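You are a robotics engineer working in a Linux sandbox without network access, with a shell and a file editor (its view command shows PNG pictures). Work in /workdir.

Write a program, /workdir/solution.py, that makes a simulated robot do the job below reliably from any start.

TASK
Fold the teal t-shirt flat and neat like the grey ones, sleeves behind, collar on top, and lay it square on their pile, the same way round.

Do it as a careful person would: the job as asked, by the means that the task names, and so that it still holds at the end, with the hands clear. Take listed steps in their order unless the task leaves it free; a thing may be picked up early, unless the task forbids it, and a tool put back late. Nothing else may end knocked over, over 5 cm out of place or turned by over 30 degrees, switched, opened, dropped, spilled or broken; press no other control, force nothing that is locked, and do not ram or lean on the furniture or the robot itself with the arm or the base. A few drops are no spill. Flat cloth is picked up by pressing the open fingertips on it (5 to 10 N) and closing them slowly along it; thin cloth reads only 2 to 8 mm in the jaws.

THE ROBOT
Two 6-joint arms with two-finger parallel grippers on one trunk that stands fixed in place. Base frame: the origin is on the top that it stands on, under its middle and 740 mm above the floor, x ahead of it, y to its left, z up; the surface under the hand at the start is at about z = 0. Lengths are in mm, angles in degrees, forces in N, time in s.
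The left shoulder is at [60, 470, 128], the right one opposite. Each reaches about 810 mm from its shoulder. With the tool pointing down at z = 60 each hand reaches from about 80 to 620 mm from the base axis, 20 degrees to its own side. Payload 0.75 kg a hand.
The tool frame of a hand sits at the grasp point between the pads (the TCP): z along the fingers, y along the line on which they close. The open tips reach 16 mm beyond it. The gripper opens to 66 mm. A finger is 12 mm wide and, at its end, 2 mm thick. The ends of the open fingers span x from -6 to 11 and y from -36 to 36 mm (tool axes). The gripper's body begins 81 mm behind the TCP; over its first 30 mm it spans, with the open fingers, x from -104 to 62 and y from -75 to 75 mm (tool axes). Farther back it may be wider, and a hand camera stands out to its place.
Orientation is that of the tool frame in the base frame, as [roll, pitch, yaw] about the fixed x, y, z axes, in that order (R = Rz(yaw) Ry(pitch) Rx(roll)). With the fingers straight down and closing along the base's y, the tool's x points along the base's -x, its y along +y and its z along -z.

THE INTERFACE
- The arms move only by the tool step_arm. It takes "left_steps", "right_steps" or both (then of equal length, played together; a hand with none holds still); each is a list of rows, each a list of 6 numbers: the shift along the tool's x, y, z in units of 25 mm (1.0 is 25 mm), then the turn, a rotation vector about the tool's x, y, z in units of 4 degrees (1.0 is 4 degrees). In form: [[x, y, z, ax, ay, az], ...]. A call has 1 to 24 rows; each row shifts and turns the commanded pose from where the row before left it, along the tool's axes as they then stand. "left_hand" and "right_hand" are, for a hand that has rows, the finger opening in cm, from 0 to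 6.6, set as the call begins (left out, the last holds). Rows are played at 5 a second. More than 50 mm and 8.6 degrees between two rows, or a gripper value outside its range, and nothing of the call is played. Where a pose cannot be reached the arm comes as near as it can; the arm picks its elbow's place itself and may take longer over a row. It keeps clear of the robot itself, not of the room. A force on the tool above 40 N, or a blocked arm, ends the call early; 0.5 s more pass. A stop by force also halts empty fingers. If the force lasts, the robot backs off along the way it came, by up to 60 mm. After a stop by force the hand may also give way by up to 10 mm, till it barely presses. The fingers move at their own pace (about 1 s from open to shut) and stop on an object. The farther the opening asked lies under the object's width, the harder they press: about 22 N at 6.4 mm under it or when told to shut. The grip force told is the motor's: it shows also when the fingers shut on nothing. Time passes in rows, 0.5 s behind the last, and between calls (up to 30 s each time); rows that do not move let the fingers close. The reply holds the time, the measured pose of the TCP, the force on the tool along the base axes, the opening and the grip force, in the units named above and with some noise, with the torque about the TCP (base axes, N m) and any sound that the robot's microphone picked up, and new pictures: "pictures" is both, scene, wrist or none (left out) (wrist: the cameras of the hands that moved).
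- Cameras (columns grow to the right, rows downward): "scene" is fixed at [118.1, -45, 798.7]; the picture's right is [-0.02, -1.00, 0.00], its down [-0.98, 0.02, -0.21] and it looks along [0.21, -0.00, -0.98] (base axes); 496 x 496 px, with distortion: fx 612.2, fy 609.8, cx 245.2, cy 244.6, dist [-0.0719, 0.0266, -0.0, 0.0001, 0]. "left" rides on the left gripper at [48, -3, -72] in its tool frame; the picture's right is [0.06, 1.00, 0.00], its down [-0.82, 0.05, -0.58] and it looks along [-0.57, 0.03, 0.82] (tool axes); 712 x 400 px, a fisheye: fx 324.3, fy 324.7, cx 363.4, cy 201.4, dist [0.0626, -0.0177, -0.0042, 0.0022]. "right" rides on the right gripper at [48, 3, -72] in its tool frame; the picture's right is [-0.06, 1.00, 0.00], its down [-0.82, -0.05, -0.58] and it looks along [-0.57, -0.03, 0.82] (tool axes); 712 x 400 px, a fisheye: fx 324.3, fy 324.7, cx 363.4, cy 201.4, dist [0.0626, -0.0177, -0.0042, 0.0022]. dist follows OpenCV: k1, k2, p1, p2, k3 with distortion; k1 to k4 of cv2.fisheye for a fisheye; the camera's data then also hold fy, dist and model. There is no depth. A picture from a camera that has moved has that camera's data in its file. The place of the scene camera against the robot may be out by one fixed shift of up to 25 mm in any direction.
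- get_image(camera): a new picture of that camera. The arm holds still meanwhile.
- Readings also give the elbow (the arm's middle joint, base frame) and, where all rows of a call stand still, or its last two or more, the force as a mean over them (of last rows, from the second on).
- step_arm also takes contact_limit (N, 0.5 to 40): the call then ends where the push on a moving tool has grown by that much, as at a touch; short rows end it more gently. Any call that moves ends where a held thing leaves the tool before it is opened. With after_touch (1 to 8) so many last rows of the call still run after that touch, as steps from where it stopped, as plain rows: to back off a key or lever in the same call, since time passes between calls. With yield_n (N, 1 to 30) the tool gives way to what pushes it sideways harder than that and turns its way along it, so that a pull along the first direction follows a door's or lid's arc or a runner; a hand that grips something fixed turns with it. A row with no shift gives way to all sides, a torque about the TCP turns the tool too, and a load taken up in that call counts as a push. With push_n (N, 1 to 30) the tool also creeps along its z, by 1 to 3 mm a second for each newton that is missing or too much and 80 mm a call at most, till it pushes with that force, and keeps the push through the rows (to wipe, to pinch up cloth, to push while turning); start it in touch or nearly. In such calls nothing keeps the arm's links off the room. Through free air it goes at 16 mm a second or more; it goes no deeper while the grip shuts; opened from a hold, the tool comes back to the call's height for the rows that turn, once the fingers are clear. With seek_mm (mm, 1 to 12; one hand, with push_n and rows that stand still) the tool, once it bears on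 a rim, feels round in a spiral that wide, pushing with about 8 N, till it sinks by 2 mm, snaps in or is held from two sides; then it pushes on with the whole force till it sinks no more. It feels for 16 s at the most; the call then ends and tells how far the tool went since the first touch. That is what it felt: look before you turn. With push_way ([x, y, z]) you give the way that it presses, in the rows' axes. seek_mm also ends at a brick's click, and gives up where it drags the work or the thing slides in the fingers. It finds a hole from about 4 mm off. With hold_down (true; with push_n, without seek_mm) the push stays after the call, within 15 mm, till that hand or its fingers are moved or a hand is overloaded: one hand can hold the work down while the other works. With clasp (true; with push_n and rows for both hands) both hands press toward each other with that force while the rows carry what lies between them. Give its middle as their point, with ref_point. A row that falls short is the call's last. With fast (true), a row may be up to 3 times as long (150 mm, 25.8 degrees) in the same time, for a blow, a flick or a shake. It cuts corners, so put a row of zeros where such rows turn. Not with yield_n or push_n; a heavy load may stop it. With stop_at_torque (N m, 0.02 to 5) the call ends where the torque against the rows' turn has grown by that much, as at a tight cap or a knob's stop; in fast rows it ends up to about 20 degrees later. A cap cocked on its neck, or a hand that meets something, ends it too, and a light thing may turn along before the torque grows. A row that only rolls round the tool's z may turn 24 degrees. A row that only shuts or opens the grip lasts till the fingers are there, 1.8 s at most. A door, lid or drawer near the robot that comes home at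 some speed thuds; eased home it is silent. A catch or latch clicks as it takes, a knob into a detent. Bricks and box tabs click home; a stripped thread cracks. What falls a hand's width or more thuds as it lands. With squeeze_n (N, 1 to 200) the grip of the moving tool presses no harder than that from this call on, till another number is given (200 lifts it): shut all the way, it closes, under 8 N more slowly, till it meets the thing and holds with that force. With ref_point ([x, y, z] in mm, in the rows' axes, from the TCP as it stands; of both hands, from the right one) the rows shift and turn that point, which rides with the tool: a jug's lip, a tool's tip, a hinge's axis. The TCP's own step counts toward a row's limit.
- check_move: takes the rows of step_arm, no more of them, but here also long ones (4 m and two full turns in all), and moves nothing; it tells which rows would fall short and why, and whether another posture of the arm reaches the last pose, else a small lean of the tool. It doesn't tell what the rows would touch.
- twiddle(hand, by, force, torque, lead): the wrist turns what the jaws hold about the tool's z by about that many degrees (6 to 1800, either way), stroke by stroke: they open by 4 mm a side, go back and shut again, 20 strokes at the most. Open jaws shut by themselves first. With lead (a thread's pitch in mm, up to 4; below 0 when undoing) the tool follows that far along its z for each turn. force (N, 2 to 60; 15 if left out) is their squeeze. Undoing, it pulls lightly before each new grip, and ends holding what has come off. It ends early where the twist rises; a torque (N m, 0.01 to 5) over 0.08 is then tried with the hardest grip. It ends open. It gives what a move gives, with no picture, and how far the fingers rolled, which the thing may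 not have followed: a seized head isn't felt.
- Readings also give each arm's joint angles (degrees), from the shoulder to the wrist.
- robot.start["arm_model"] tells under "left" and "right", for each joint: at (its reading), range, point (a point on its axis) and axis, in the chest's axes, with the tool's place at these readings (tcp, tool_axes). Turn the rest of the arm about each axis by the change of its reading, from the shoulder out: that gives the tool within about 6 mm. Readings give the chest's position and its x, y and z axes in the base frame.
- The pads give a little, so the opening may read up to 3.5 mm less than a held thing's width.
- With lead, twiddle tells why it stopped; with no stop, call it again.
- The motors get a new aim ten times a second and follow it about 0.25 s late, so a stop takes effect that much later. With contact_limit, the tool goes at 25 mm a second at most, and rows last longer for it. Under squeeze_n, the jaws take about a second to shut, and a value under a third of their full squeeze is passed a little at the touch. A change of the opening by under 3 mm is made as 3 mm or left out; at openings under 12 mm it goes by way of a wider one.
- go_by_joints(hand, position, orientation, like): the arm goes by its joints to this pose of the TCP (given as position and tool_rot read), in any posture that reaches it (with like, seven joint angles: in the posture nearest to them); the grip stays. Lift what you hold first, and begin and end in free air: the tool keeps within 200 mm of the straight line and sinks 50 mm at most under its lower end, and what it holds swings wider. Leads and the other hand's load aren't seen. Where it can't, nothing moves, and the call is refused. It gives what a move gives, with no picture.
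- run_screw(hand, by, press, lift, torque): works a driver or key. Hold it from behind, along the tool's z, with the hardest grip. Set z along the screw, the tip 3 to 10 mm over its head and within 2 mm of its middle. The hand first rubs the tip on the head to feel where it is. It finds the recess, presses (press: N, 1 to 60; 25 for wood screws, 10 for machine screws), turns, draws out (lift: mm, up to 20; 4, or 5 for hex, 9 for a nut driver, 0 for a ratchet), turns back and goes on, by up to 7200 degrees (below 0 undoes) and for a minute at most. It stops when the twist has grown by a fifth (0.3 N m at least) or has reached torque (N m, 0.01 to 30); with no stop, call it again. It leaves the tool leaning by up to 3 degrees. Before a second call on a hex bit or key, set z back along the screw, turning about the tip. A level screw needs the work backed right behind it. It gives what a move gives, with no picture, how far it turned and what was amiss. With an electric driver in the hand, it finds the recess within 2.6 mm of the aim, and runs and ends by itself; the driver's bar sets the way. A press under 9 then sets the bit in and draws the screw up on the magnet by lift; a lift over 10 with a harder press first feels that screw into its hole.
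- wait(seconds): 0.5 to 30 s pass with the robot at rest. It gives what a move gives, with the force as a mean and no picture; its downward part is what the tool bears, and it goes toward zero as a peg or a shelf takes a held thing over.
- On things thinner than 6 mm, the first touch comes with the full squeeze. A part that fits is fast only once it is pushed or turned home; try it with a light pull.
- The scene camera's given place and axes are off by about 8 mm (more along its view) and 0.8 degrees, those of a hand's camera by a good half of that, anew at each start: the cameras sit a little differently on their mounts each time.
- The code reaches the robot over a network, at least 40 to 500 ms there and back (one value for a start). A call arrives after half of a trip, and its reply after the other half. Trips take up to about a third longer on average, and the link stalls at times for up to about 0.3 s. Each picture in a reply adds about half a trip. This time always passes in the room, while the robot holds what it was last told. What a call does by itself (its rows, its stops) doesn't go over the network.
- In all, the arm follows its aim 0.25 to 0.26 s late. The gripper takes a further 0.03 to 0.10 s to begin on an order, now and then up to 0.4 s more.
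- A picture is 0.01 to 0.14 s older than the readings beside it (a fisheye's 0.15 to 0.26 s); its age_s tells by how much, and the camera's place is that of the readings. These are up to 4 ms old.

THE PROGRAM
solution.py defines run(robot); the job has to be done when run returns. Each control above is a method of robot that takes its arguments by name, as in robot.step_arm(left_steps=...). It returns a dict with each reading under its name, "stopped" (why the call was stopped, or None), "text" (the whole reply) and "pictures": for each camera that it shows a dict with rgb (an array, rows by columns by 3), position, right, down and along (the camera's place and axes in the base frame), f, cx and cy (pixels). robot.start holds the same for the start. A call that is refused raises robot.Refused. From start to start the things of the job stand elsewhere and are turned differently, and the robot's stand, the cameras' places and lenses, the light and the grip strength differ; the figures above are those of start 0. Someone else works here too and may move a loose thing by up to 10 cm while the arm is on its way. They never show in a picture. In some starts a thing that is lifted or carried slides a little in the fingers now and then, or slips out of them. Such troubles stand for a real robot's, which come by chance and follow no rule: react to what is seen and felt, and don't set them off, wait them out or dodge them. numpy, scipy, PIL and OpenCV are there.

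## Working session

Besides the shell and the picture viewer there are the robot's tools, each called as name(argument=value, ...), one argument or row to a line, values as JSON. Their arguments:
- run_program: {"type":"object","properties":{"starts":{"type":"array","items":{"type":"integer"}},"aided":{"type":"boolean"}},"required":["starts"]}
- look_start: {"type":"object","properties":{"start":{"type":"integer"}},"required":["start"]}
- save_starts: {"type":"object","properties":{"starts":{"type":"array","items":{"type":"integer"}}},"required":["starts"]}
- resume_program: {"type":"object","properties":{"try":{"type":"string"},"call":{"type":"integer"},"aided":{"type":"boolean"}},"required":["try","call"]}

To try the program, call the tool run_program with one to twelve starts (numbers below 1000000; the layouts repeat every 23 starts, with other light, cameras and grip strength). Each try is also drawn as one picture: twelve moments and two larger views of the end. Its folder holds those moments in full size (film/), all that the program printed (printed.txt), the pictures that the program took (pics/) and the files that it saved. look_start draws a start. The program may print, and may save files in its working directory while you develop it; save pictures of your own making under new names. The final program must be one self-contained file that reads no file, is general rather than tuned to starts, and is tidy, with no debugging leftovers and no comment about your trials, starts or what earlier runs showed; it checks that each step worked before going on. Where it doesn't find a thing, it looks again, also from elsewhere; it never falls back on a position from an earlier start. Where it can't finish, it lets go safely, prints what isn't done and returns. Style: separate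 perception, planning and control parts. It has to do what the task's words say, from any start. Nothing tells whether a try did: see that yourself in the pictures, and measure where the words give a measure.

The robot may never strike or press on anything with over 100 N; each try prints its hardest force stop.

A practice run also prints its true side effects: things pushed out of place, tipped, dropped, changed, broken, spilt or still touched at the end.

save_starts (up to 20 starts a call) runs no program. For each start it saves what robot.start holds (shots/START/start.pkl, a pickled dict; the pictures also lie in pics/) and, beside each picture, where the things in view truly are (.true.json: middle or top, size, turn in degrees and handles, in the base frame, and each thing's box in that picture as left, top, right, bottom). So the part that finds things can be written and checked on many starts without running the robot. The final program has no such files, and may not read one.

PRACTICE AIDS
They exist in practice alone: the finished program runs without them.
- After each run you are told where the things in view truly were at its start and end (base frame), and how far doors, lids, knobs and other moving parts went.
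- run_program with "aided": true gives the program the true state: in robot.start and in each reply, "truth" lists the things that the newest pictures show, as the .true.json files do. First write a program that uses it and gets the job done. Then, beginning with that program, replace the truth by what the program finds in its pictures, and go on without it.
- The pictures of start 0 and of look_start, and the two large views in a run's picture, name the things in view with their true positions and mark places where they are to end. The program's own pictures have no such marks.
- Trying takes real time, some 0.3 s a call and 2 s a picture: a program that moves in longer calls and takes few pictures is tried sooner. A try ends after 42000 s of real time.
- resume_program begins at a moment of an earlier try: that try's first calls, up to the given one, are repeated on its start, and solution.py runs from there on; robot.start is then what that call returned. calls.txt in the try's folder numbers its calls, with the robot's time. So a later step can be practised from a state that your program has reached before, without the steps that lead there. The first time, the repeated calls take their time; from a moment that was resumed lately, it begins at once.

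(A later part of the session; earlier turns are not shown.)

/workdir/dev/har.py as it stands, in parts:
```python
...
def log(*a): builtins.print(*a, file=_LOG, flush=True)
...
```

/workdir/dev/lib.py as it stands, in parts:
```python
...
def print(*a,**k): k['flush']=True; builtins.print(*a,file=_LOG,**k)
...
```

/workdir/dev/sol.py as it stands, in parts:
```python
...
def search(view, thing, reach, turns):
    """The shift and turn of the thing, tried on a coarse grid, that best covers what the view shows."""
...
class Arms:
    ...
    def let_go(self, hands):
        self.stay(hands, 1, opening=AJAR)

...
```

```bash
cd /workdir; cat dev/har.py; cat dev/mk.sh; cat dev/ed.py; cat dev/tr.py; cat dev/sum.py; cat dev/grid.py; ls; ls dev
```

```text
# ======================= development harness (not part of the final program) =======================
import builtins, sys, time, traceback, pickle
_LOG = sys.stdout if 'fake' in sys.argv[0] else open('log.txt', 'w')
def log(*a): builtins.print(*a, file=_LOG, flush=True)
_S = dict(n=0, pic=0, t0=time.time(), job=None, truth=None)
def _who():
    names = [f.name for f in traceback.extract_stack() if not f.name.startswith(('_', '<')) and f.name not in ('run', 'do', 'move', 'call', 'main', 'stay')]
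    return '/'.join(names[-2:])
def _truth(r):
    o = []
    for t in r.get('truth', []):
        if 'grey' in t['name']: o.append(f"GREY {t['centre']} {t['yaw']}")
        elif t['name'].startswith('teal'): o.append('TRUTH ' + str({k: v for k, v in t.items() if k not in ('name', 'box')}).replace('.0,', ',').replace('.0]', ']'))
    for l in sorted(o):
        if l not in (_S['truth'] or []): log('   ', l)
    if o: _S['truth'] = o
class _Spy:
    def __init__(s, r): s.r = r; s.start = r.start; s.Refused = r.Refused; _truth(r.start)
    def __getattr__(s, name):
        def call(**k):
            r = getattr(s.r, name)(**k); _S['n'] += 1
            o = f"[{_S['n']}] {_who()} {name if name != 'step_arm' else len(k.get('left_steps') or k.get('right_steps'))} t={r.get('clock')} rt={time.time() - _S['t0']:.0f}"
            if name == 'step_arm':
                for h in HANDS:
                    if h + '_steps' in k:
                        R = Rotation.from_euler('xyz', r[h + '_tool_rot'], degrees=True).as_matrix()
                        o += f" | {h[0]} {np.round(np.array(r[h + '_position']) + 16 * R[:, 2]).astype(int)} F={np.round(r[h + '_force']).astype(int)} gap={r[h + '_finger_gap']} gf={r[h + '_gripper_force']}"
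                for ln in r.get('text', '').split('\n'):
                    if not ln.startswith(('left_', 'right_', 'clock', 'chest', 'left joints', 'right joints')): o += '\n    TEXT ' + ln[:300]
            log(o); _truth(r); return r
        return call
_fit = fit
def fit(view, thing, doubt):
    m = _fit(view, thing, doubt); t = m.thing; _S['pic'] += 1
    log(f"    FIT {_S['pic']} {type(t).__name__} xy={t.xy.round()} yaw={t.yaw:.1f} sizes={[round(v) for v in t.sizes]} spill={m.spill:.0f} lack={m.lack:.0f} area={m.area:.0f} mis={misfit(m):.3f}")
    if misfit(m) < .06 or 'survey' not in _who():
        im = np.clip(view.rgb[:, :, ::-1] * np.where(view.seen, 1.25, .6)[..., None], 0, 255).astype(np.uint8)
        P = np.dstack([view.cells, np.full(view.cells.shape[:2], view.z)]).reshape(-1, 3)
        ins = (view.distance(t, P) < 0).reshape(view.seen.shape)
        im[view.found & ~ndimage.binary_erosion(view.found)] = (255, 255, 255); im[ins & ~ndimage.binary_erosion(ins, border_value=1)] = (0, 0, 255)
        c = len(im) // 2; im = im[::-1, ::-1].copy(); cv2.drawMarker(im, (c, c), (0, 255, 255), 0, 8)
        cv2.imwrite(f"fit{_S['pic']:03d}_{_S['n']:03d}_{_who().split('/')[0]}.jpg", im)
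    return m
_close = Job.close_look
def _close_look(self, hand, picture, thing, *a):
    t = _close(self, hand, picture, thing, *a); c = self.arms.measured(hand).tip[:2]
    log(f"    NEAR {hand} tip at uv={t.local(c).round()} expected {thing.local(c).round()}"); return t
Job.close_look = _close_look
def _variant():
    import fcntl, os
    if _LOG is sys.stdout: return os.environ.get('V', '')
    with open('/workdir/tmp/queue.txt', 'r+') as f:
        fcntl.flock(f, fcntl.LOCK_EX); L = f.read().split('\n'); f.seek(0); f.truncate(); f.write('\n'.join(L[1:]))
    return L[0]
_run = run
def run(robot):
    v = _variant()
    if v: log('VARIANT', v); print('variant', v); exec(v, globals())
    try: _run(_Spy(robot))
    except Exception: log(traceback.format_exc()); raise
#!/bin/bash
cd /workdir; cat dev/sol.py dev/har.py $1 > solution.py
s=open('/workdir/dev/sol.py').read()
def rep(a,b):
    global s
    assert s.count(a)==1,(s.count(a),a); s=s.replace(a,b); open('/workdir/dev/sol.py','w').write(s)
def span(a,b,new):
    global s
    assert s.count(a)==1,(s.count(a),a); i=s.index(a); j=s.index(b,i+1); s=s[:i]+new+s[j:]; open('/workdir/dev/sol.py','w').write(s)
"""true hem corners and outline corners in the neck's frame after strip, tuck, half, tow"""
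import sys,glob,re,numpy as np
for d in sorted(glob.glob(f'/workdir/runs/{sys.argv[1]}_start*'),key=lambda s:int(s.split('start')[1])):
    t=None; S=[]; prev=''; var=''
    for l in open(d+'/log.txt').read().split('\n')+['[0] end']:
        if l.startswith('VARIANT'): var=l[8:]
        if l.startswith('['):
            if re.match(r'\[\d+\] (survey/table_pictures|tow/let_go)',prev) : S.append(t)
            prev=l
        if 'TRUTH' in l: t=eval(l.split('TRUTH')[1])
    S[-1]=t; print(d.split('start')[1],var)
    for k,t in enumerate(S[-5:]):
        n=np.array(t['neck']); f=(lambda p:(p[0]-n[0],p[1]-n[1])) if k==4 else (lambda p:(p[1]-n[1],n[0]-p[0]))
        C=sorted(map(f,t['corners'])); C=sorted(C[:2],key=lambda p:-p[1])+sorted(C[2:],key=lambda p:-p[1])
        if k: print('   ',' '.join('%4d,%4d'%p for p in C),' w=%d/%d'%(C[0][1]-C[1][1],C[2][1]-C[3][1]),' hemR %4d,%4d hemL %4d,%4d slv %4d,%4d %4d,%4d'%tuple(v for p in t['own_corners'] for v in f(p)),'z',t['top_z'],'neck',t['neck'][:2])
import sys,glob,re
for d in sorted(glob.glob(f'/workdir/runs/{sys.argv[1]}_start*'),key=lambda s:int(s.split('start')[1])):
    L=open(d+'/log.txt').read().split('\n'); o=[]; prev=''; fits=[]; tz=''
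    for l in L+['[0] end']:
        if l.startswith('VARIANT'): o.append(l[8:]+'\n   ')
        if 'TRUTH' in l: tz=re.search(r"top_z': (\d+)",l).group(1)
        m=re.match(r'    FIT \d+ Shirt .*yaw=(\S+) sizes=(\[.*\]) spill=(\d+) lack=(\d+).*mis=(\S+)',l)
        if m and 'table_pictures' in prev: fits.append((float(m.group(5)),m.group(1),eval(m.group(2)),m.group(3),m.group(4)))
        if l.startswith('['):
            if fits:
                f=min(fits); sz=[v for v in f[2] if v<590]; fits=[]
                if sz: o.append(f"[{','.join(map(str,sz))} s{f[3]} l{f[4]} z{tz}]")
            if re.search(r'/pinch 6 ',prev): o.append('/'.join(re.findall(r'gap=(\S+)',l)))
            prev=l
    print(d.split('start')[1],' '.join(o), re.findall(r'rt=(\d+)',' '.join(L))[-1]+'s')
"""grid.py RUN cam idx,idx.. x0 x1 y0 y1 z res : ortho views, one column a start, idx = n-th picture of that camera (negative from the end)"""
import sys,glob,numpy as np,cv2
sys.path.insert(0,'/workdir/dev'); from ortho import ortho
run,cam,idx=sys.argv[1:4]; a=[float(v) for v in sys.argv[4:10]]; ims=[]
D=sorted(glob.glob(f'/workdir/runs/{run}_start*'),key=lambda s:int(s.split('start')[1]))
if len(sys.argv)>10: D=[d for d in D if d.split('start')[1] in sys.argv[10].split(',')]
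for i in idx.split(','):
    for d in D:
        F=sorted(glob.glob(f'{d}/pics/*_{cam}.png'))
        try: o=ortho(F[int(i)],*a)
        except IndexError: o=0*ortho(F[0],*a)
        cv2.putText(o,d.split('start')[1],(o.shape[1]-50,o.shape[0]-5),0,.55,(0,255,255),2); ims.append(o)
c=max(1,min(1600//ims[0].shape[1],len(D)))
if c<len(D): c=int(np.ceil(len(D)/np.ceil(len(D)/c)))
while len(ims)%c: ims.append(0*ims[0])
cv2.imwrite('/workdir/tmp/o.png',np.vstack([np.hstack(ims[i:i+c]) for i in range(0,len(ims),c)]))
dev
pics
runs
shots
solution.py
start0
tmp
tools_m.py
all.sh
b.sh
dry.py
e1.py
e10.py
e11.py
e12.py
e13.py
e14.py
e15.py
e16.py
e17.py
e18.py
e19.py
e2.py
e20.py
e21.py
e22.py
e23.py
e24.py
e25.py
e26.py
e27.py
e3.py
e4.py
e5.py
e6.py
e7.py
e8.py
e9.py
ed.py
fake.py
grid.py
har.py
hem.py
last.sh
lib.py
mk.sh
mont.py
ops.py
ops2.py
ortho.py
sc.sh
shear.py
side.py
sol.py
sum.py
tr.py
trip.sh
v.sh
```

```bash
cd /workdir; ls runs | tail -15; python3 dev/sum.py 044; python3 dev/tr.py 044; python3 dev/grid.py 044 left -1 230 640 220 700 55 1.25; nproc; free -g
```

```text
043_start5
043_start6
043_start9
044_start100
044_start101
044_start102
044_start103
044_start104
044_start105
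044_start106
044_start107
044_start108
044_start111
044_start112
044_start114
100 4.2/4.1 [112,94 s0 l0 z26] 4.2/4.2 [116,97,101,83 s0 l0 z24] 3.9/4.1 [116,96,106,80,382 s270 l214 z37] 2.6/3.6 6.5/3.6 2496s
101 3.9/3.9 [106,92 s0 l0 z21] 3.3/3.6 [107,99,97,81 s0 l0 z23] 6.3/6.3 [109,100,97,83,390 s0 l0 z34] 4.2/6.9 2120s
102 3.5/3.7 [116,109 s0 l81 z22] 3.5/3.7 [111,101,105,92 s92 l0 z24] 2.4/5.9 6.4/5.9 [104,111,111,77,390 s0 l83 z33] 2.6/6.6 6.6/6.6 2646s
103 4.0/3.2 [106,93 s0 l11 z29] 3.8/4.4 [114,106,107,81 s0 l0 z25] 2.0/3.2 4.8/3.2 [109,114,111,76,375 s0 l101 z35] 5.4/6.4 2358s
104 3.6/3.6 [102,94 s0 l0 z29] 4.3/3.6 [110,92,101,77 s0 l0 z25] 6.2/4.6 [106,97,105,72,380 s1015 l0 z39] 6.2/7.2 2157s
105 3.4/3.6 [107,92 s0 l0 z27] 4.1/3.2 [112,94,95,75,463 s27 l11 z23] 4.8/3.4 [114,105,99,79,391 s151 l0 z33] 3.6/4.2 2132s
106 3.4/3.1 [99,106 s0 l0 z24] 0.0/4.0 3.0/4.0 [107,101,105,88 s22 l0 z26] 3.6/6.9 [107,98,108,81,380 s106 l68 z37] 2.9/2.4 2.7/6.8 7.0/6.8 3084s
107 3.8/3.7 [105,96 s0 l0 z20] 3.8/3.5 [110,99,108,78 s0 l0 z28] 4.3/4.5 [114,98,109,71,386 s230 l27 z38] 3.2/5.0 2139s
108 3.5/3.8 [113,94 s0 l0 z20] 4.2/3.8 [120,100,97,69 s0 l20 z26] 2.2/3.8 6.7/3.8 [119,100,105,66,376 s326 l92 z44] 4.2/5.1 2530s
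111 3.5/3.5 [112,106,175,169 s0 l9 z24] 2.1/4.2 3.5/4.2 [104,99,94,80 s0 l0 z28] 4.2/2.8 [101,102,92,81,400 s1370 l261 z40] 4.2/4.2 2330s
112 2.6/3.6 4.8/3.6 [106,74 s0 l0 z21] 3.1/4.1 [111,77,108,87 s0 l0 z24] 3.6/4.1 [107,80,113,83,378 s344 l2 z37] 3.6/2.2 3.6/6.7 2773s
114 4.0/3.6 [96,91 s0 l0 z21] 3.4/3.4 [104,101,102,69 s0 l0 z22] 4.8/3.8 [103,101,103,73,375 s0 l0 z37] 6.9/3.4 1985s
100 
       9, 112   14,-100  471, 109  475, -69  w=212/178  hemR  467,  -2 hemL  471,  41 slv   88, -35   75,  44 z 24 neck [259, -340]
       8, 112   15,-100  371, 104  354, -71  w=212/175  hemR  292, -51 hemL  328,  39 slv   87, -34   74,  45 z 37 neck [259, -316]
      36, 128   -3,-110  214,  80  212,-104  w=238/184  hemR   32, -60 hemL   72,  36 slv   55, -22   55,  29 z 61 neck [245, 22]
      29, 114   15,-136  235,  84  208,-113  w=250/197  hemR    6, -83 hemL    2,  39 slv   59, -28   49,  18 z 83 neck [325, 418]
101 
       4, 113   17, -95  463, 140  478, -36  w=208/176  hemR  467,  37 hemL  468,  73 slv   98, -20   72,  51 z 23 neck [283, -347]
       2, 113   19, -95  365, 142  376, -46  w=208/188  hemR  293,  22 hemL  282,  70 slv   98, -18   71,  52 z 34 neck [288, -330]
       7, 134   17,-100  196, 128  228, -65  w=234/193  hemR   29,  -8 hemL   20,  57 slv   67,   0   56,  59 z 60 neck [276, 4]
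      27, 129   13,-122  222, 102  223, -89  w=251/191  hemR   -3, -49 hemL   -7,  13 slv   60, -14   42,  29 z 79 neck [315, 442]
102 
       6, 109   26,-108  466, 125  473, -62  w=217/187  hemR  470,  20 hemL  467,  67 slv  115, -19   72,  27 z 24 neck [274, -369]
      15, 108   17,-110  380, 106  371, -91  w=218/197  hemR  294, -17 hemL  307,  64 slv  108, -34   73,  21 z 33 neck [256, -347]
      15, 112    4,-109  226, 102  211,-107  w=221/209  hemR   95, -28 hemL   62,  83 slv   84, -36   70,  27 z 68 neck [268, -2]
       5, 111   11,-111  231, 119  220, -88  w=222/207  hemR   76, -41 hemL   25,  70 slv   83, -32   59,  28 z 74 neck [326, 381]
103 
       8, 104   19,-111  468, 115  474, -66  w=215/181  hemR  467,  19 hemL  471,  54 slv  101, -32   76,  37 z 25 neck [264, -352]
       8, 103   19,-111  367, 104  351, -75  w=214/179  hemR  277,  -9 hemL  266,  69 slv   97, -36   76,  35 z 35 neck [261, -318]
      14, 132   21,-120  208, 110  233, -87  w=252/197  hemR   58, -17 hemL   50,  58 slv   66,  -4   57,  32 z 58 neck [263, 21]
      29, 115    6,-132  236,  77  220,-120  w=247/197  hemR   37, -55 hemL   46,   2 slv   70, -34   54,  -2 z 79 neck [311, 419]
104 
      10, 101    6,-103  463,  85  469, -83  w=204/168  hemR  463,  12 hemL  452,  21 slv   87, -63   74,   8 z 25 neck [249, -332]
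       7, 100   10,-103  369,  96  359, -78  w=203/174  hemR  275, -80 hemL  288,  31 slv   88, -59   73,  10 z 39 neck [257, -314]
      14, 102    1,-103  213,  83  224, -96  w=205/179  hemR   31, -68 hemL   71,  20 slv   83, -57   73,  10 z 59 neck [253, 17]
      16,  95   26,-145  223,  83  209,-101  w=240/184  hemR    8, -89 hemL   31,  -9 slv   77, -62   75,   2 z 88 neck [317, 365]
105 
      10, 112   20,-103  467, 119  479, -55  w=215/174  hemR  469,  34 hemL  468,  53 slv   95, -19   73,  50 z 23 neck [263, -351]
      11, 111   19,-103  377, 112  388, -72  w=214/184  hemR  285, -16 hemL  301,  63 slv   95, -20   73,  50 z 33 neck [267, -324]
      16, 140   17,-107  227, 110  229, -75  w=247/185  hemR   68, -26 hemL   47,  75 slv   56,   7   58,  54 z 56 neck [280, 9]
      22, 124    0,-119  225,  99  216,-100  w=243/199  hemR   43, -67 hemL   49,  53 slv   58, -17   43,  16 z 80 neck [312, 404]
106 
      15, 106   15,-106  477,  99  468, -91  w=212/190  hemR  468, -17 hemL  478,  35 slv  100, -41   77,  37 z 26 neck [248, -355]
      15, 105   12,-106  380,  85  353, -94  w=211/179  hemR  273, -18 hemL  297,  66 slv   97, -41   77,  35 z 37 neck [249, -331]
      23, 120    3,-107  203,  92  186,-111  w=227/203  hemR   75, -24 hemL   60,  75 slv   80, -26   61,  35 z 75 neck [266, 26]
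      21, 115   14,-115  217, 105  205, -93  w=230/198  hemR   62, -40 hemL   39,  67 slv   82, -29   47,  23 z 82 neck [339, 361]
107 
       5, 111   22,-107  465, 131  473, -46  w=218/177  hemR  462,  40 hemL  468,  64 slv   96, -30   65,  45 z 28 neck [265, -351]
       4, 111   23,-107  368, 128  363, -54  w=218/182  hemR  255, -21 hemL  291,  63 slv   95, -29   64,  47 z 38 neck [272, -327]
      22, 140   14,-110  221, 104  220, -85  w=250/189  hemR   27, -42 hemL   93,  50 slv   48,   7   54,  47 z 57 neck [252, 8]
      33, 111  -12,-129  228,  73  200,-124  w=240/197  hemR  -12, -87 hemL   62,  -6 slv   50, -26   31,   0 z 84 neck [311, 434]
108 
       8, 118   16, -97  468, 124  476, -42  w=215/166  hemR  463,  38 hemL  463,  68 slv   93, -19   67,  34 z 26 neck [270, -343]
      10, 116   14, -98  365,  96  349, -67  w=214/163  hemR  272, -14 hemL  279,  64 slv   92, -23   67,  30 z 44 neck [254, -307]
      24, 140   11,-100  215, 110  238, -73  w=240/183  hemR   56,  -8 hemL   73,  67 slv   51,  10   60,  63 z 56 neck [259, 22]
      36, 116   -9,-107  234,  77  214,-116  w=223/193  hemR   17, -48 hemL   58,  33 slv   55, -13   59,  34 z 79 neck [311, 470]
111 
      -2, 108   27,-108  454, 145  470, -28  w=216/173  hemR  460,  -2 hemL  455,  81 slv   93, -24   66,  47 z 28 neck [273, -354]
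       0, 106   25,-108  364, 151  383, -45  w=214/196  hemR  291, -51 hemL  312, 171 slv   92, -26   67,  46 z 40 neck [270, -339]
       7, 125   28,-119  235, 113  237, -73  w=244/186  hemR   67, -61 hemL   68, 129 slv   70,  -5   60,  33 z 57 neck [252, -6]
       6, 115   15,-135  227, 109  226, -86  w=250/195  hemR   39, -92 hemL   33,  89 slv   63, -24   36,   3 z 78 neck [309, 508]
112 
      -5, 112   24, -98  445, 139  480, -22  w=210/161  hemR  464,  54 hemL  449,  67 slv   75, -34   67,  44 z 24 neck [272, -339]
      -9, 111   25, -98  358, 128  370, -36  w=209/164  hemR  269,  17 hemL  267,  85 slv   75, -33   66,  44 z 37 neck [275, -318]
     -16, 136   41,-103  195, 149  215, -49  w=239/198  hemR   47,  15 hemL   27,  80 slv   38,   3   51,  59 z 56 neck [271, 23]
      18, 129   15,-118  226,  92  217, -93  w=247/185  hemR   25, -24 hemL   12,  32 slv   43, -18   62,  30 z 80 neck [268, 396]
114 
       5, 102   14,-109  467, 117  476, -53  w=211/170  hemR  456,  20 hemL  474,  53 slv   93, -56   61,  51 z 22 neck [261, -341]
       2, 102   18,-109  361, 115  362, -53  w=211/168  hemR  280,  -8 hemL  273,  61 slv   95, -52   60,  54 z 37 neck [268, -315]
      -2, 110   16,-108  199, 104  225, -78  w=218/182  hemR   86, -22 hemL   15,  43 slv   77, -39   45,  50 z 61 neck [251, 25]
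      11,  98    4,-113  224,  91  218,-103  w=211/194  hemR   78, -50 hemL    1,  27 slv   74, -53   56,  38 z 78 neck [317, 521]
2
               total        used        free      shared  buff/cache   available
Mem:               3           0           3           0           0           3
Swap:              0           0           0
```

```bash
cd /workdir; cat runs/044_start100/log.txt | cut -c1-330 | tail -60; cat runs/044_start100/printed.txt; ls runs/044_start100 runs/044_start100/film
```

```text
[72] by_its_print/look 3 t=152.3 rt=1441 | r [ 270 -123   63] F=[ 3  4 -1] gap=65.8 gf=0.0
[73] look/picture get_image t=None rt=1442
    FIT 33 Shirt xy=[ 264. -326.] yaw=93.3 sizes=[116, 96, 105, 79, 382] spill=0 lack=0 area=16929 mis=0.000
    NEAR right tip at uv=[202. -18.] expected [204. -18.]
[74] take_hold/rise 2 t=154.0 rt=1444 | r [ 268 -125  106] F=[ 0  0 -3] gap=65.8 gf=0.0
[75] make/take_hold 13 t=157.3 rt=1448 | l [155 -92  90] F=[0 6 0] gap=66.0 gf=0.1 | r [326 -99  96] F=[-4 -4 -1] gap=65.8 gf=0.1
[76] home_in/look 3 t=158.7 rt=1450 | l [156 -95  56] F=[ 0  7 -1] gap=66.0 gf=0.1 | r [327 -97  67] F=[1 1 2] gap=65.8 gf=0.1
[77] look/picture get_image t=None rt=1451
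[78] look/picture get_image t=None rt=1452
    FIT 34 Shirt xy=[ 250. -330.] yaw=90.4 sizes=[117, 98, 106, 80, 382] spill=0 lack=0 area=14769 mis=0.000
    NEAR left tip at uv=[235.  92.] expected [233.  96.]
    FIT 35 Shirt xy=[ 256. -330.] yaw=91.6 sizes=[116, 96, 105, 79, 380] spill=18 lack=0 area=13792 mis=0.001
    NEAR right tip at uv=[231. -78.] expected [228. -75.]
[79] take_hold/pinch 3 t=161.1 rt=1458 | l [154 -98  26] F=[0 2 1] gap=40.0 gf=0.0 | r [ 326 -100   32] F=[1 2 2] gap=39.8 gf=0.1
[80] pinch/settle 2 t=162.3 rt=1474 | l [154 -98  11] F=[-1  6  2] gap=40.0 gf=0.2 | r [ 325 -100   15] F=[1 2 2] gap=39.8 gf=0.1
[81] take_hold/pinch 5 t=164.1 rt=1513 | l [ 156 -103    6] F=[-1  0  9] gap=39.8 gf=0.1 | r [326 -99   4] F=[ 0  0 14] gap=40.0 gf=1.3
    TRUTH {'centre': [246, -120, 10], 'corners': [[360, -299, 16], [329, 38, 16], [154, 53, 15], [147, -308, 10]], 'top_z': 37, 'own_corners': [[310, -24, 2], [220, 12, 2], [294, -228, 1], [215, -241, 5]], 'lies_open': 0.41, 'neck': [260, -315, 2]}
[82] take_hold/pinch 6 t=170.8 rt=1726 | l [ 157 -104    5] F=[-1 -5 11] gap=2.7 gf=6.7 | r [329 -99   3] F=[ 1  1 13] gap=3.6 gf=29.9
    TRUTH {'centre': [247, -115, 10], 'corners': [[363, -283, 19], [327, 38, 18], [151, 44, 21], [148, -293, 3]], 'top_z': 35, 'own_corners': [[310, -24, 2], [220, 10, 2], [296, -215, 1], [217, -229, 6]], 'lies_open': 0.4, 'neck': [265, -301, 2]}
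[83] make/take_hold 2 t=172.0 rt=1759 | l [156 -91  29] F=[ 0 -1 -1] gap=2.6 gf=6.0 | r [ 317 -102   35] F=[ 0 -1 -2] gap=3.6 gf=29.6
    TRUTH {'centre': [245, -112, 12], 'corners': [[358, -281, 18], [329, 38, 15], [153, 50, 17], [146, -290, 10]], 'top_z': 51, 'own_corners': [[310, -25, 2], [220, 10, 2], [293, -213, 1], [213, -225, 5]], 'lies_open': 0.39, 'neck': [260, -297, 2]}
[84] make/take_hold 2 t=173.2 rt=1783 | l [157 -98  21] F=[0 0 2] gap=2.6 gf=5.8 | r [ 320 -100   24] F=[0 2 1] gap=3.6 gf=30.5
    TRUTH {'centre': [245, -112, 11], 'corners': [[358, -280, 18], [329, 38, 15], [153, 49, 17], [146, -290, 10]], 'top_z': 40, 'own_corners': [[310, -25, 2], [220, 10, 2], [293, -212, 1], [213, -225, 5]], 'lies_open': 0.39, 'neck': [260, -297, 2]}
[85] take_hold/let_go 1 t=174.5 rt=1809 | l [156 -99  21] F=[0 1 1] gap=25.7 gf=0.1
    TRUTH {'centre': [245, -112, 11], 'corners': [[358, -280, 18], [329, 38, 15], [153, 50, 17], [146, -290, 10]], 'top_z': 39, 'own_corners': [[310, -25, 2], [220, 10, 2], [293, -212, 1], [213, -225, 5]], 'lies_open': 0.39, 'neck': [260, -297, 2]}
[86] take_hold/rise 2 t=175.7 rt=1831 | l [156 -95  35] F=[ 0 -4  0] gap=25.7 gf=0.2
[87] home_in/look 3 t=177.1 rt=1859 | l [157 -95  40] F=[ 0 -2 -1] gap=65.6 gf=0.0
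[88] look/picture get_image t=None rt=1865
    FIT 36 Shirt xy=[ 252. -327.] yaw=91.1 sizes=[118, 99, 106, 80, 381] spill=148 lack=0 area=13455 mis=0.011
    NEAR left tip at uv=[234.  90.] expected [235.  91.]
[89] take_hold/pinch 3 t=178.9 rt=1894 | l [155 -97  25] F=[0 5 0] gap=51.7 gf=0.0
[90] pinch/settle 1 t=179.9 rt=1912 | l [ 155 -100   12] F=[-1  8 -1] gap=51.7 gf=0.0
[91] take_hold/pinch 5 t=181.6 rt=1949 | l [ 157 -105    6] F=[-1 -2 13] gap=51.2 gf=0.2
    TRUTH {'centre': [245, -113, 11], 'corners': [[359, -280, 18], [328, 38, 17], [152, 48, 19], [146, -291, 10]], 'top_z': 39, 'own_corners': [[310, -25, 2], [220, 10, 3], [293, -212, 1], [213, -225, 5]], 'lies_open': 0.39, 'neck': [260, -297, 2]}
[92] take_hold/pinch 6 t=188.4 rt=2109 | l [ 158 -106    6] F=[-1  0 10] gap=7.1 gf=11.6
    TRUTH {'centre': [240, -113, 11], 'corners': [[349, -283, 18], [325, 33, 10], [139, 26, 21], [136, -276, 11]], 'top_z': 39, 'own_corners': [[310, -24, 2], [211, 0, 3], [288, -211, 1], [208, -218, 5]], 'lies_open': 0.38, 'neck': [248, -292, 2]}
[93] make/take_hold 2 t=189.7 rt=2136 | l [157 -90  32] F=[ 2 -9 -1] gap=6.5 gf=10.3 | r [ 318 -104   36] F=[ 0 -1 -2] gap=3.6 gf=30.2
    TRUTH {'centre': [238, -108, 13], 'corners': [[327, 33, 7], [141, 33, 17], [127, -266, 12], [338, -283, 18]], 'top_z': 57, 'own_corners': [[310, -24, 2], [212, 2, 2], [282, -208, 1], [202, -210, 5]], 'lies_open': 0.37, 'neck': [238, -287, 2]}
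[94] make 19 t=194.4 rt=2219 | l [173 219  44] F=[ 0 -1  2] gap=6.3 gf=9.3 | r [333 211  30] F=[-3 -8  2] gap=3.6 gf=29.7
    GREY [422.0, 403.0, 10.0] 89.0
    GREY [430.0, 408.0, 31.0] 91.0
    TRUTH {'centre': [250, 144, 19], 'corners': [[348, 234, 12], [165, 237, 54], [118, 58, 4], [356, 22, 25]], 'top_z': 62, 'own_corners': [[305, 56, 9], [209, 95, 2], [267, 77, 11], [217, 78, 14]], 'lies_open': 0.27, 'neck': [246, 22, 2]}
[95] tow/let_go 1 t=195.8 rt=2240 | r [333 212  30] F=[-4 -9  0] gap=26.4 gf=0.0
    TRUTH {'centre': [250, 143, 18], 'corners': [[349, 234, 12], [165, 236, 53], [117, 58, 3], [355, 19, 20]], 'top_z': 61, 'own_corners': [[305, 54, 7], [209, 94, 2], [267, 77, 11], [216, 77, 13]], 'lies_open': 0.27, 'neck': [245, 22, 2]}
[96] tow 13 t=199.1 rt=2284 | r [313  26 242] F=[ 0 -1 -3] gap=26.5 gf=0.1
    TRUTH {'centre': [250, 143, 18], 'corners': [[349, 237, 24], [165, 236, 53], [117, 58, 4], [355, 19, 20]], 'top_z': 61, 'own_corners': [[305, 55, 7], [209, 94, 2], [267, 77, 11], [217, 77, 13]], 'lies_open': 0.27, 'neck': [245, 22, 2]}
[97] tow 24 t=204.8 rt=2405 | l [519 484  72] F=[-7  0  0] gap=4.8 gf=29.7
    GREY [423.0, 404.0, 10.0] 88.0
    GREY [439.0, 413.0, 31.0] 89.0
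    TRUTH {'centre': [423, 396, 55], 'corners': [[520, 297, 62], [520, 500, 82], [340, 526, 38], [313, 293, 57]], 'top_z': 95, 'own_corners': [[319, 323, 45], [311, 443, 52], [370, 378, 55], [359, 424, 60]], 'lies_open': 0.28, 'neck': [312, 405, 45]}
[98] tow 1 t=205.8 rt=2427 | l [536 492  65] F=[-7 -1  0] gap=4.8 gf=29.3
    TRUTH {'centre': [437, 406, 55], 'corners': [[537, 508, 75], [353, 532, 41], [339, 282, 35], [532, 305, 65]], 'top_z': 88, 'own_corners': [[331, 335, 49], [326, 456, 54], [384, 390, 54], [374, 435, 60]], 'lies_open': 0.28, 'neck': [324, 418, 48]}
[99] tow/let_go 1 t=207.3 rt=2460 | l [537 494  65] F=[-7 -2  0] gap=25.8 gf=0.0
    TRUTH {'centre': [437, 406, 54], 'corners': [[553, 500, 73], [354, 533, 39], [340, 282, 35], [533, 305, 64]], 'top_z': 83, 'own_corners': [[331, 335, 49], [327, 457, 54], [384, 390, 54], [374, 436, 60]], 'lies_open': 0.29, 'neck': [325, 418, 47]}
[100] tow 3 t=208.7 rt=2483 | l [549 495 125] F=[8 0 2] gap=25.8 gf=0.0
    TRUTH {'centre': [437, 406, 54], 'corners': [[560, 502, 59], [354, 532, 38], [340, 282, 36], [533, 305, 64]], 'top_z': 83, 'own_corners': [[331, 335, 49], [327, 457, 54], [384, 390, 54], [374, 436, 60]], 'lies_open': 0.29, 'neck': [325, 418, 47]}
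[101] inspect/look 24 t=214.3 rt=2493 | l [415 356 302] F=[4 0 3] gap=65.8 gf=0.0
[102] inspect/look 1 t=215.3 rt=2495 | l [415 356 302] F=[ 4 -1  3] gap=65.8 gf=0.0
[103] look/picture get_image t=None rt=2496
    FIT 37 Shirt xy=[342. 415.] yaw=-1.2 sizes=[120, 105, 114, 60, 215] spill=20 lack=0 area=38673 mis=0.001
The shirt is folded and lies on the pile.
runs/044_start100:
calls.txt
film
film.png
fit001_002_survey.jpg
fit005_004_close_look.jpg
fit006_006_close_look.jpg
fit007_011_close_look.jpg
fit008_011_close_look.jpg
fit010_022_survey.jpg
fit013_024_close_look.jpg
fit014_026_close_look.jpg
fit015_031_close_look.jpg
fit016_031_close_look.jpg
fit019_041_survey.jpg
fit020_041_survey.jpg
fit021_043_close_look.jpg
fit022_045_close_look.jpg
fit023_050_close_look.jpg
fit024_050_close_look.jpg
fit028_061_survey.jpg
fit029_063_pile_from_above.jpg
fit030_065_close_look.jpg
fit031_067_close_look.jpg
fit032_071_close_look.jpg
fit033_073_close_look.jpg
fit034_078_close_look.jpg
fit035_078_close_look.jpg
fit036_088_close_look.jpg
fit037_103_inspect.jpg
log.txt
pics
printed.txt
solution.py

runs/044_start100/film:
00_0s.png
01_15s.png
02_37s.png
03_48s.png
04_61s.png
05_82s.png
06_94s.png
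07_113s.png
08_134s.png
09_152s.png
10_180s.png
11_216s.png
```

View /workdir/tmp/o.png

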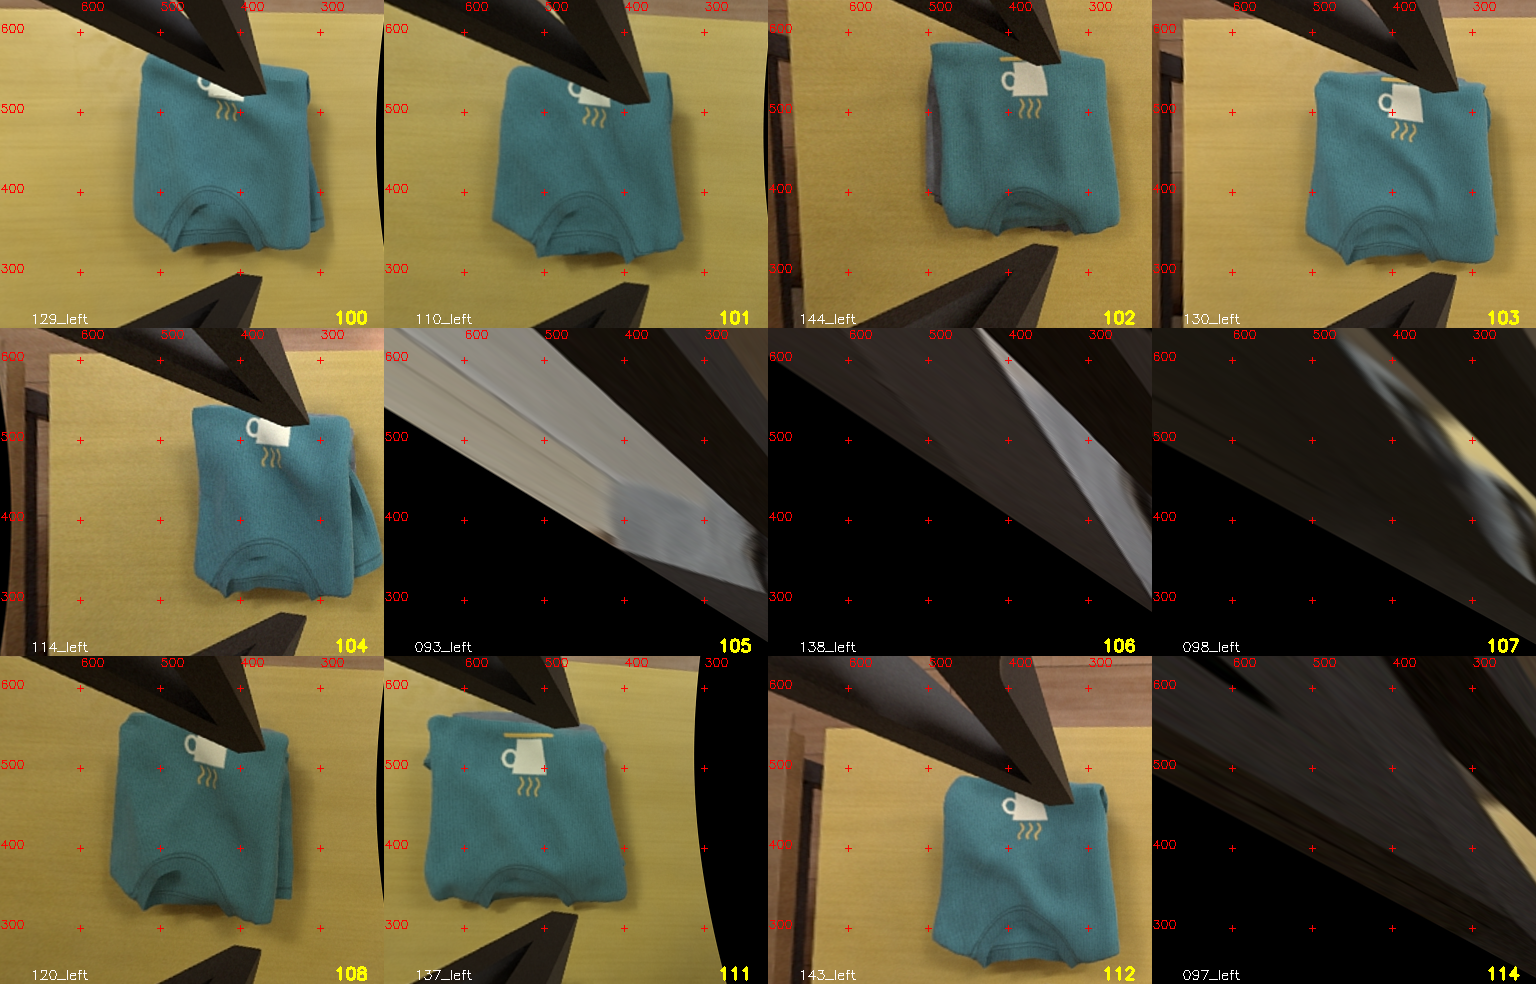

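View /workdir/runs/044_start102/film.png

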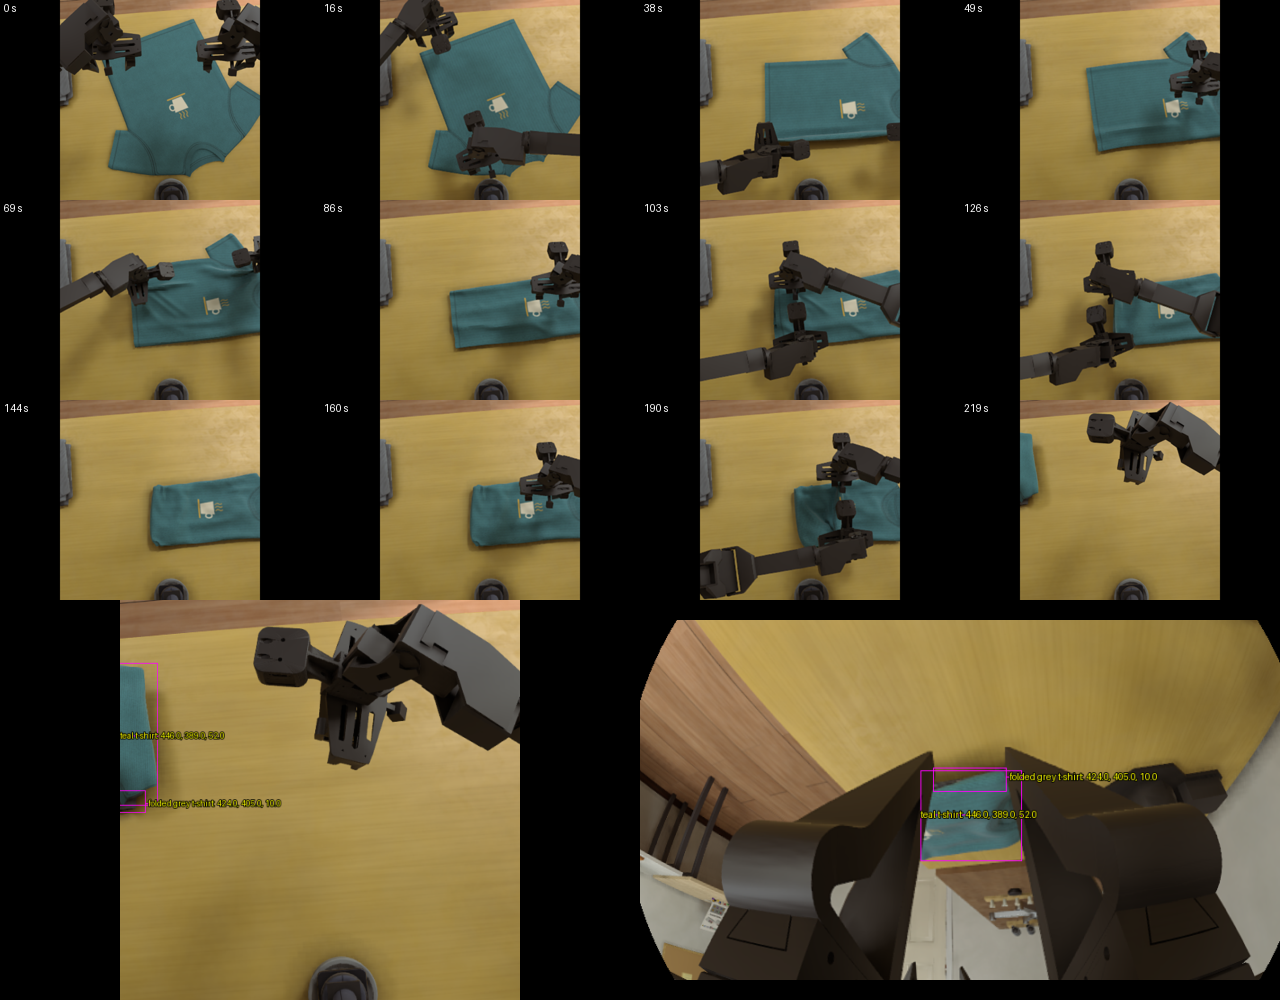

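```bash
cd /workdir; cat > dev/ev.py <<'E'
"""final packet against the top slab: edge errors (+ = beyond the pile's edge), sizes, slab drag"""
import sys,glob,re,numpy as np
rows=[]
for run in sys.argv[1:]:
  for d in sorted(glob.glob(f'/workdir/runs/{run}_start*'),key=lambda s:int(s.split('start')[1])):
    top=[];low=[];t=None;var='';tip=None
    for l in open(d+'/log.txt'):
        if l.startswith('VARIANT'): var=l[8:].strip()
        m=re.search(r'GREY (\[.*\]) (\S+)',l)
        if m: c=eval(m.group(1)); (top if c[2]>20 else low).append((np.array(c[:2]),float(m.group(2))-90))
        if 'TRUTH' in l: t=eval(l.split('TRUTH')[1])
        m=re.search(r'tow/let_go.*\| l \[ *(\S+) +(\S+)',l)
        if m: tip=np.array([float(m.group(1)),float(m.group(2))])
    if tip is None: print(d.split('start')[1],'no tow',var); continue
    c,a=top[-1]; r=np.radians(a); R=np.array([[np.cos(r),np.sin(r)],[-np.sin(r),np.cos(r)]]); f=lambda p:R@(np.array(p[:2])-c)
    C=sorted(map(f,t['corners']),key=lambda p:p[0]); C=np.array(sorted(C[:2],key=lambda p:-p[1])+sorted(C[2:],key=lambda p:-p[1])); n=f(t['neck'])
    P=np.vstack([C,[f(p) for p in t['own_corners']],n-[12,0]]); lo,hi=P.min(0),P.max(0)
    e=np.array([-122-lo[0],hi[0]-122,hi[1]-107.5,-107.5-lo[1]]); hd=np.degrees(np.arctan2(*(C[2:].mean(0)-n)[::-1]))
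    ok=np.abs(e).max()<=25 and abs(hi[0]-lo[0]-244)<=25 and abs(hi[1]-lo[1]-215)<=25
    drag=c-top[0][0]; rows.append([*e,*(hi-lo),n[1],hd,*drag,*(tip-top[0][0])])
    print('%5s y%3d near%4d far%4d left%4d right%4d  %3dx%3d | v %4d %4d %4d %4d | neckv%4d hd%5.1f drag%4d%4d %2d° tip%4d%4d z%d %s %s'%(d.split('start')[1],top[0][0][1],*e,*(hi-lo),*C[:,1],n[1],hd,*drag,a-top[0][1],*(tip-top[0][0]),t['top_z'],'ok ' if ok else 'BAD',var))
print('mean',np.mean(rows,0).round()); print('sd  ',np.std(rows,0).round())
E
python3 dev/ev.py 044; cat dev/fake.py | head -70
```

```text
  100 y408 near   4 far  -2 left   9 right  25  245x250 | v  117 -132   91 -106 | neckv   3 hd -2.7 drag   9   5 -2° tip 107  86 z83 BAD 
  101 y458 near   5 far -13 left   7 right  28  235x250 | v  114 -136   84 -106 | neckv -13 hd  0.7 drag   0   0  0° tip 103  80 z79 BAD 
  102 y408 near  19 far -22 left -32 right  51  240x233 | v   62 -159   74 -132 | neckv -48 hd  4.9 drag  26  19 -2° tip 109  79 z74 BAD 
  103 y408 near  18 far -13 left  13 right  18  249x246 | v  120 -125   79 -117 | neckv   6 hd -6.4 drag  10   7  0° tip 105  82 z79 BAD 
  104 y358 near   3 far -11 left  -3 right  28  236x240 | v  103 -136   88  -95 | neckv   8 hd -3.4 drag   1   0  0° tip 102  73 z88 BAD 
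  105 y408 near  18 far -25 left   4 right  23  237x243 | v  112 -131   87 -112 | neckv -12 hd -0.1 drag  10   8 -1° tip 108  84 z80 BAD 
  106 y358 near -18 far   4 left  11 right   3  230x229 | v  119 -110  105  -91 | neckv   4 hd  0.6 drag   1   0  0° tip 107  92 z82 ok  
  107 y408 near  26 far -31 left  15 right  10  238x240 | v  123 -117   88 -108 | neckv  11 hd -5.8 drag  17  12 -2° tip 103  81 z84 BAD 
  108 y458 near  16 far -14 left  16 right   0  246x232 | v  124  -99   85 -108 | neckv   8 hd -5.0 drag   7   4 -1° tip 108  79 z79 ok  
  111 y508 near  21 far -26 left  -2 right  37  239x249 | v  104 -145  102  -92 | neckv -10 hd  3.9 drag  11   8 -2° tip 104  90 z78 BAD 
  112 y408 near   9 far -13 left   5 right  26  239x246 | v  112 -134   72 -112 | neckv -15 hd -1.1 drag   7   6  0° tip 106  69 z80 BAD 
  114 y508 near   5 far -12 left   3 right  -7  237x210 | v  110 -100  100  -93 | neckv  13 hd -2.6 drag   3   2  0° tip 101  83 z78 ok  
mean [ 11. -15.   4.  21. 240. 240.  -4.  -1.   8.   6. 105.  82.]
sd   [11. 10. 13. 16.  5. 11. 17.  3.  7.  5.  3.  6.]
"""dry run with drawn pictures: S=start python3 dev/fake.py"""
import sys, json, pickle, os, numpy as np, cv2
from scipy.spatial.transform import Rotation as Rot
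os.makedirs('/workdir/tmp/fake',exist_ok=True); os.chdir('/workdir/tmp/fake'); os.system('rm -f *.jpg')
import types; M=types.ModuleType('solution'); sys.modules['solution']=M; exec(open('/workdir/solution.py').read(),M.__dict__)
L={}; exec(open('/workdir/dev/lib.py').read(),L)
class Fake:
    class Refused(Exception): pass
    def __init__(s,start=int(os.environ.get('S',13))):
        s.start=pickle.load(open(f'/workdir/shots/{start}/start.pkl','rb'))
        T=json.load(open(f'/workdir/shots/{start}/pics/000_left.true.json'))['things']
        n,a,l,_,yaw=L['shirt_frame'](T[0]); P=([t['centre'] for t in T if 'grey' in t['name']]+[[430,408,31]])[0]
        c=M.DistanceMap.cells(); s.motif=M.DistanceMap((abs(c[...,0]-207)<25)&(abs(c[...,1])<22))
        s.shirt=M.Shirt(n,yaw,M.FLAT.sizes,(3,),s.motif); s.pile=M.Pile(np.array(P[:2],float),1.); s.k=0
        s.p={h:(np.array(s.start[h+'_position']),L['tool'](0)) for h in M.HANDS}; s.t=0; s.gap={h:66 for h in M.HANDS}; s.far=False
    def reply(s):
        r=dict(s.start); r['clock']=round(s.t,1); r['text']='clock'
        for h,(p,R) in s.p.items(): r[h+'_position']=list(p.round(1)); r[h+'_tool_rot']=list(Rot.from_matrix(R).as_euler('xyz',degrees=True)); r[h+'_finger_gap']=s.gap[h]
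        return r
    def step_arm(s,**k):
        n=0;o=''
        for h in s.p:
            if h+'_hand' in k:
                assert h+'_steps' in k
                if h=='left' and s.gap[h]<9 and k[h+'_hand']>1 and s.far:
                    s.k+=1; s.far=False
                    st,xy,yaw=[(M.ONE_SIDE,(250,-348),92),(M.STRIP,(262,-348),92),(M.TUCKED,(262,-328),93),(M.ON_PILE,s.pile.point(-112,float(os.environ.get('E',0))),1),(M.ON_PILE,s.pile.point(-112,0),1)][min(4,s.k-1)]
                    s.shirt=M.Shirt(np.array(xy,float),yaw,st.sizes,(st.level,),s.motif)
                s.gap[h]=max(3.6 if np.random.rand()>float(os.environ.get('MISS',0)) else 0,k[h+'_hand']*10)
            p,R=s.p[h]; Q=[]; cl=999; po=999; assert len(k.get(h+'_steps',[0]))in range(1,25)
            for row in k.get(h+'_steps',[]):
                row=np.array(row); assert np.linalg.norm(row[:3])<=2.001 and np.linalg.norm(row[3:])<=2.15,row
                p=p+R@row[:3]*25; R=R@Rot.from_rotvec(row[3:]*4,degrees=True).as_matrix(); Q.append(L['joints'](h,p,R)); at=M.Pose(p+16*R[:,2],R)
                cl=min(cl,(at.tip+M.GRIPPER_CORNERS@R.T)[:,2].min()); po=min(po,M.mast_clearance(h,at))
                if h=='left' and s.gap[h]<9 and (at.tip[2]>80 or s.k>=4): s.far=True
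            s.p[h]=(p,R); n=max(n,len(Q))
            if Q and (np.abs(Q)[:,3].max()>160 or np.max(Q,0)[4]>118 or np.abs(Q)[:,5].max()>165 or cl<30 or po<40): o+=f" {h[0]} j5 {np.abs(Q)[:,3].max():.0f} j6 {np.max(Q,0)[4]:.0f} j7 {np.min(Q,0)[5]:.0f}..{np.max(Q,0)[5]:.0f} clear {cl:.0f} pole {po:.0f}"
        s.t+=n*.2+.6
        if o: print('WARN',o)
        return s.reply()
    def get_image(s,camera):
        c=dict(s.start['pictures'][camera]); E=Rot.from_rotvec([.5,-.4,.4],degrees=True).as_matrix(); eye=c['position']+[22,-15,8]
        if camera!='scene':
            p0=np.array(s.start[camera+'_position']); R0=L['rpy'](s.start[camera+'_tool_rot']); p,R=s.p[camera]; D=R@R0.T
            c['position']=p+D@(c['position']-p0)
            for a in('right','down','along'): c[a]=D@c[a]
            E=Rot.from_rotvec([3,-2.5,2],degrees=True).as_matrix(); tip=p+16*R[:,2]; eye=tip+E@(c['position']-tip)+[0,0,3]
            print('    true uv',s.shirt.local(tip[:2]).round(),s.pile.local(tip[:2]).round())
        H,W=c['rgb'].shape[:2]; v,u=np.mgrid[:H,:W]; x=(u-c['cx'])/c['f']; y=(v-c['cy'])/c['fy']; r=np.hypot(x,y)+1e-9; k=c['dist']
        t=np.linspace(0,1.4 if camera!='scene' else .7,300); rr=t*np.polyval([*k[3::-1],1],t*t) if camera!='scene' else np.tan(t)*np.polyval([k[1],k[0],1],np.tan(t)**2)
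        th=np.interp(r,rr,t); d=np.stack([np.sin(th)*x/r,np.sin(th)*y/r,np.cos(th)],-1)@np.array([c['right'],c['down'],c['along']])@E.T
        hit=lambda z:eye[:2]+d[...,:2]*(z-eye[2])/np.minimum(d[...,2:],-1e-3)
        im=np.zeros((H,W,3),np.uint8); im[:]=(150,125,65)
        for z in (5,20,38): im[s.pile.distance(hit(z))<0]=(95,95,95)
        q=s.pile.local(hit(41)); im[(abs(np.hypot(q[...,0]+115,q[...,1])-60)<2)&(q[...,0]>-115)]=(70,70,70)
        z=s.shirt.levels[0]; im[M.replace(s.shirt,motif=None).distance(hit(z))<0]=(190,180,160); im[s.shirt.distance(hit(z))<0]=(60,95,97)
        c['rgb']=im; r=s.reply(); r['pictures']={camera:c}; return r
    def wait(s,**k): return s.reply()
M.run(Fake())
```

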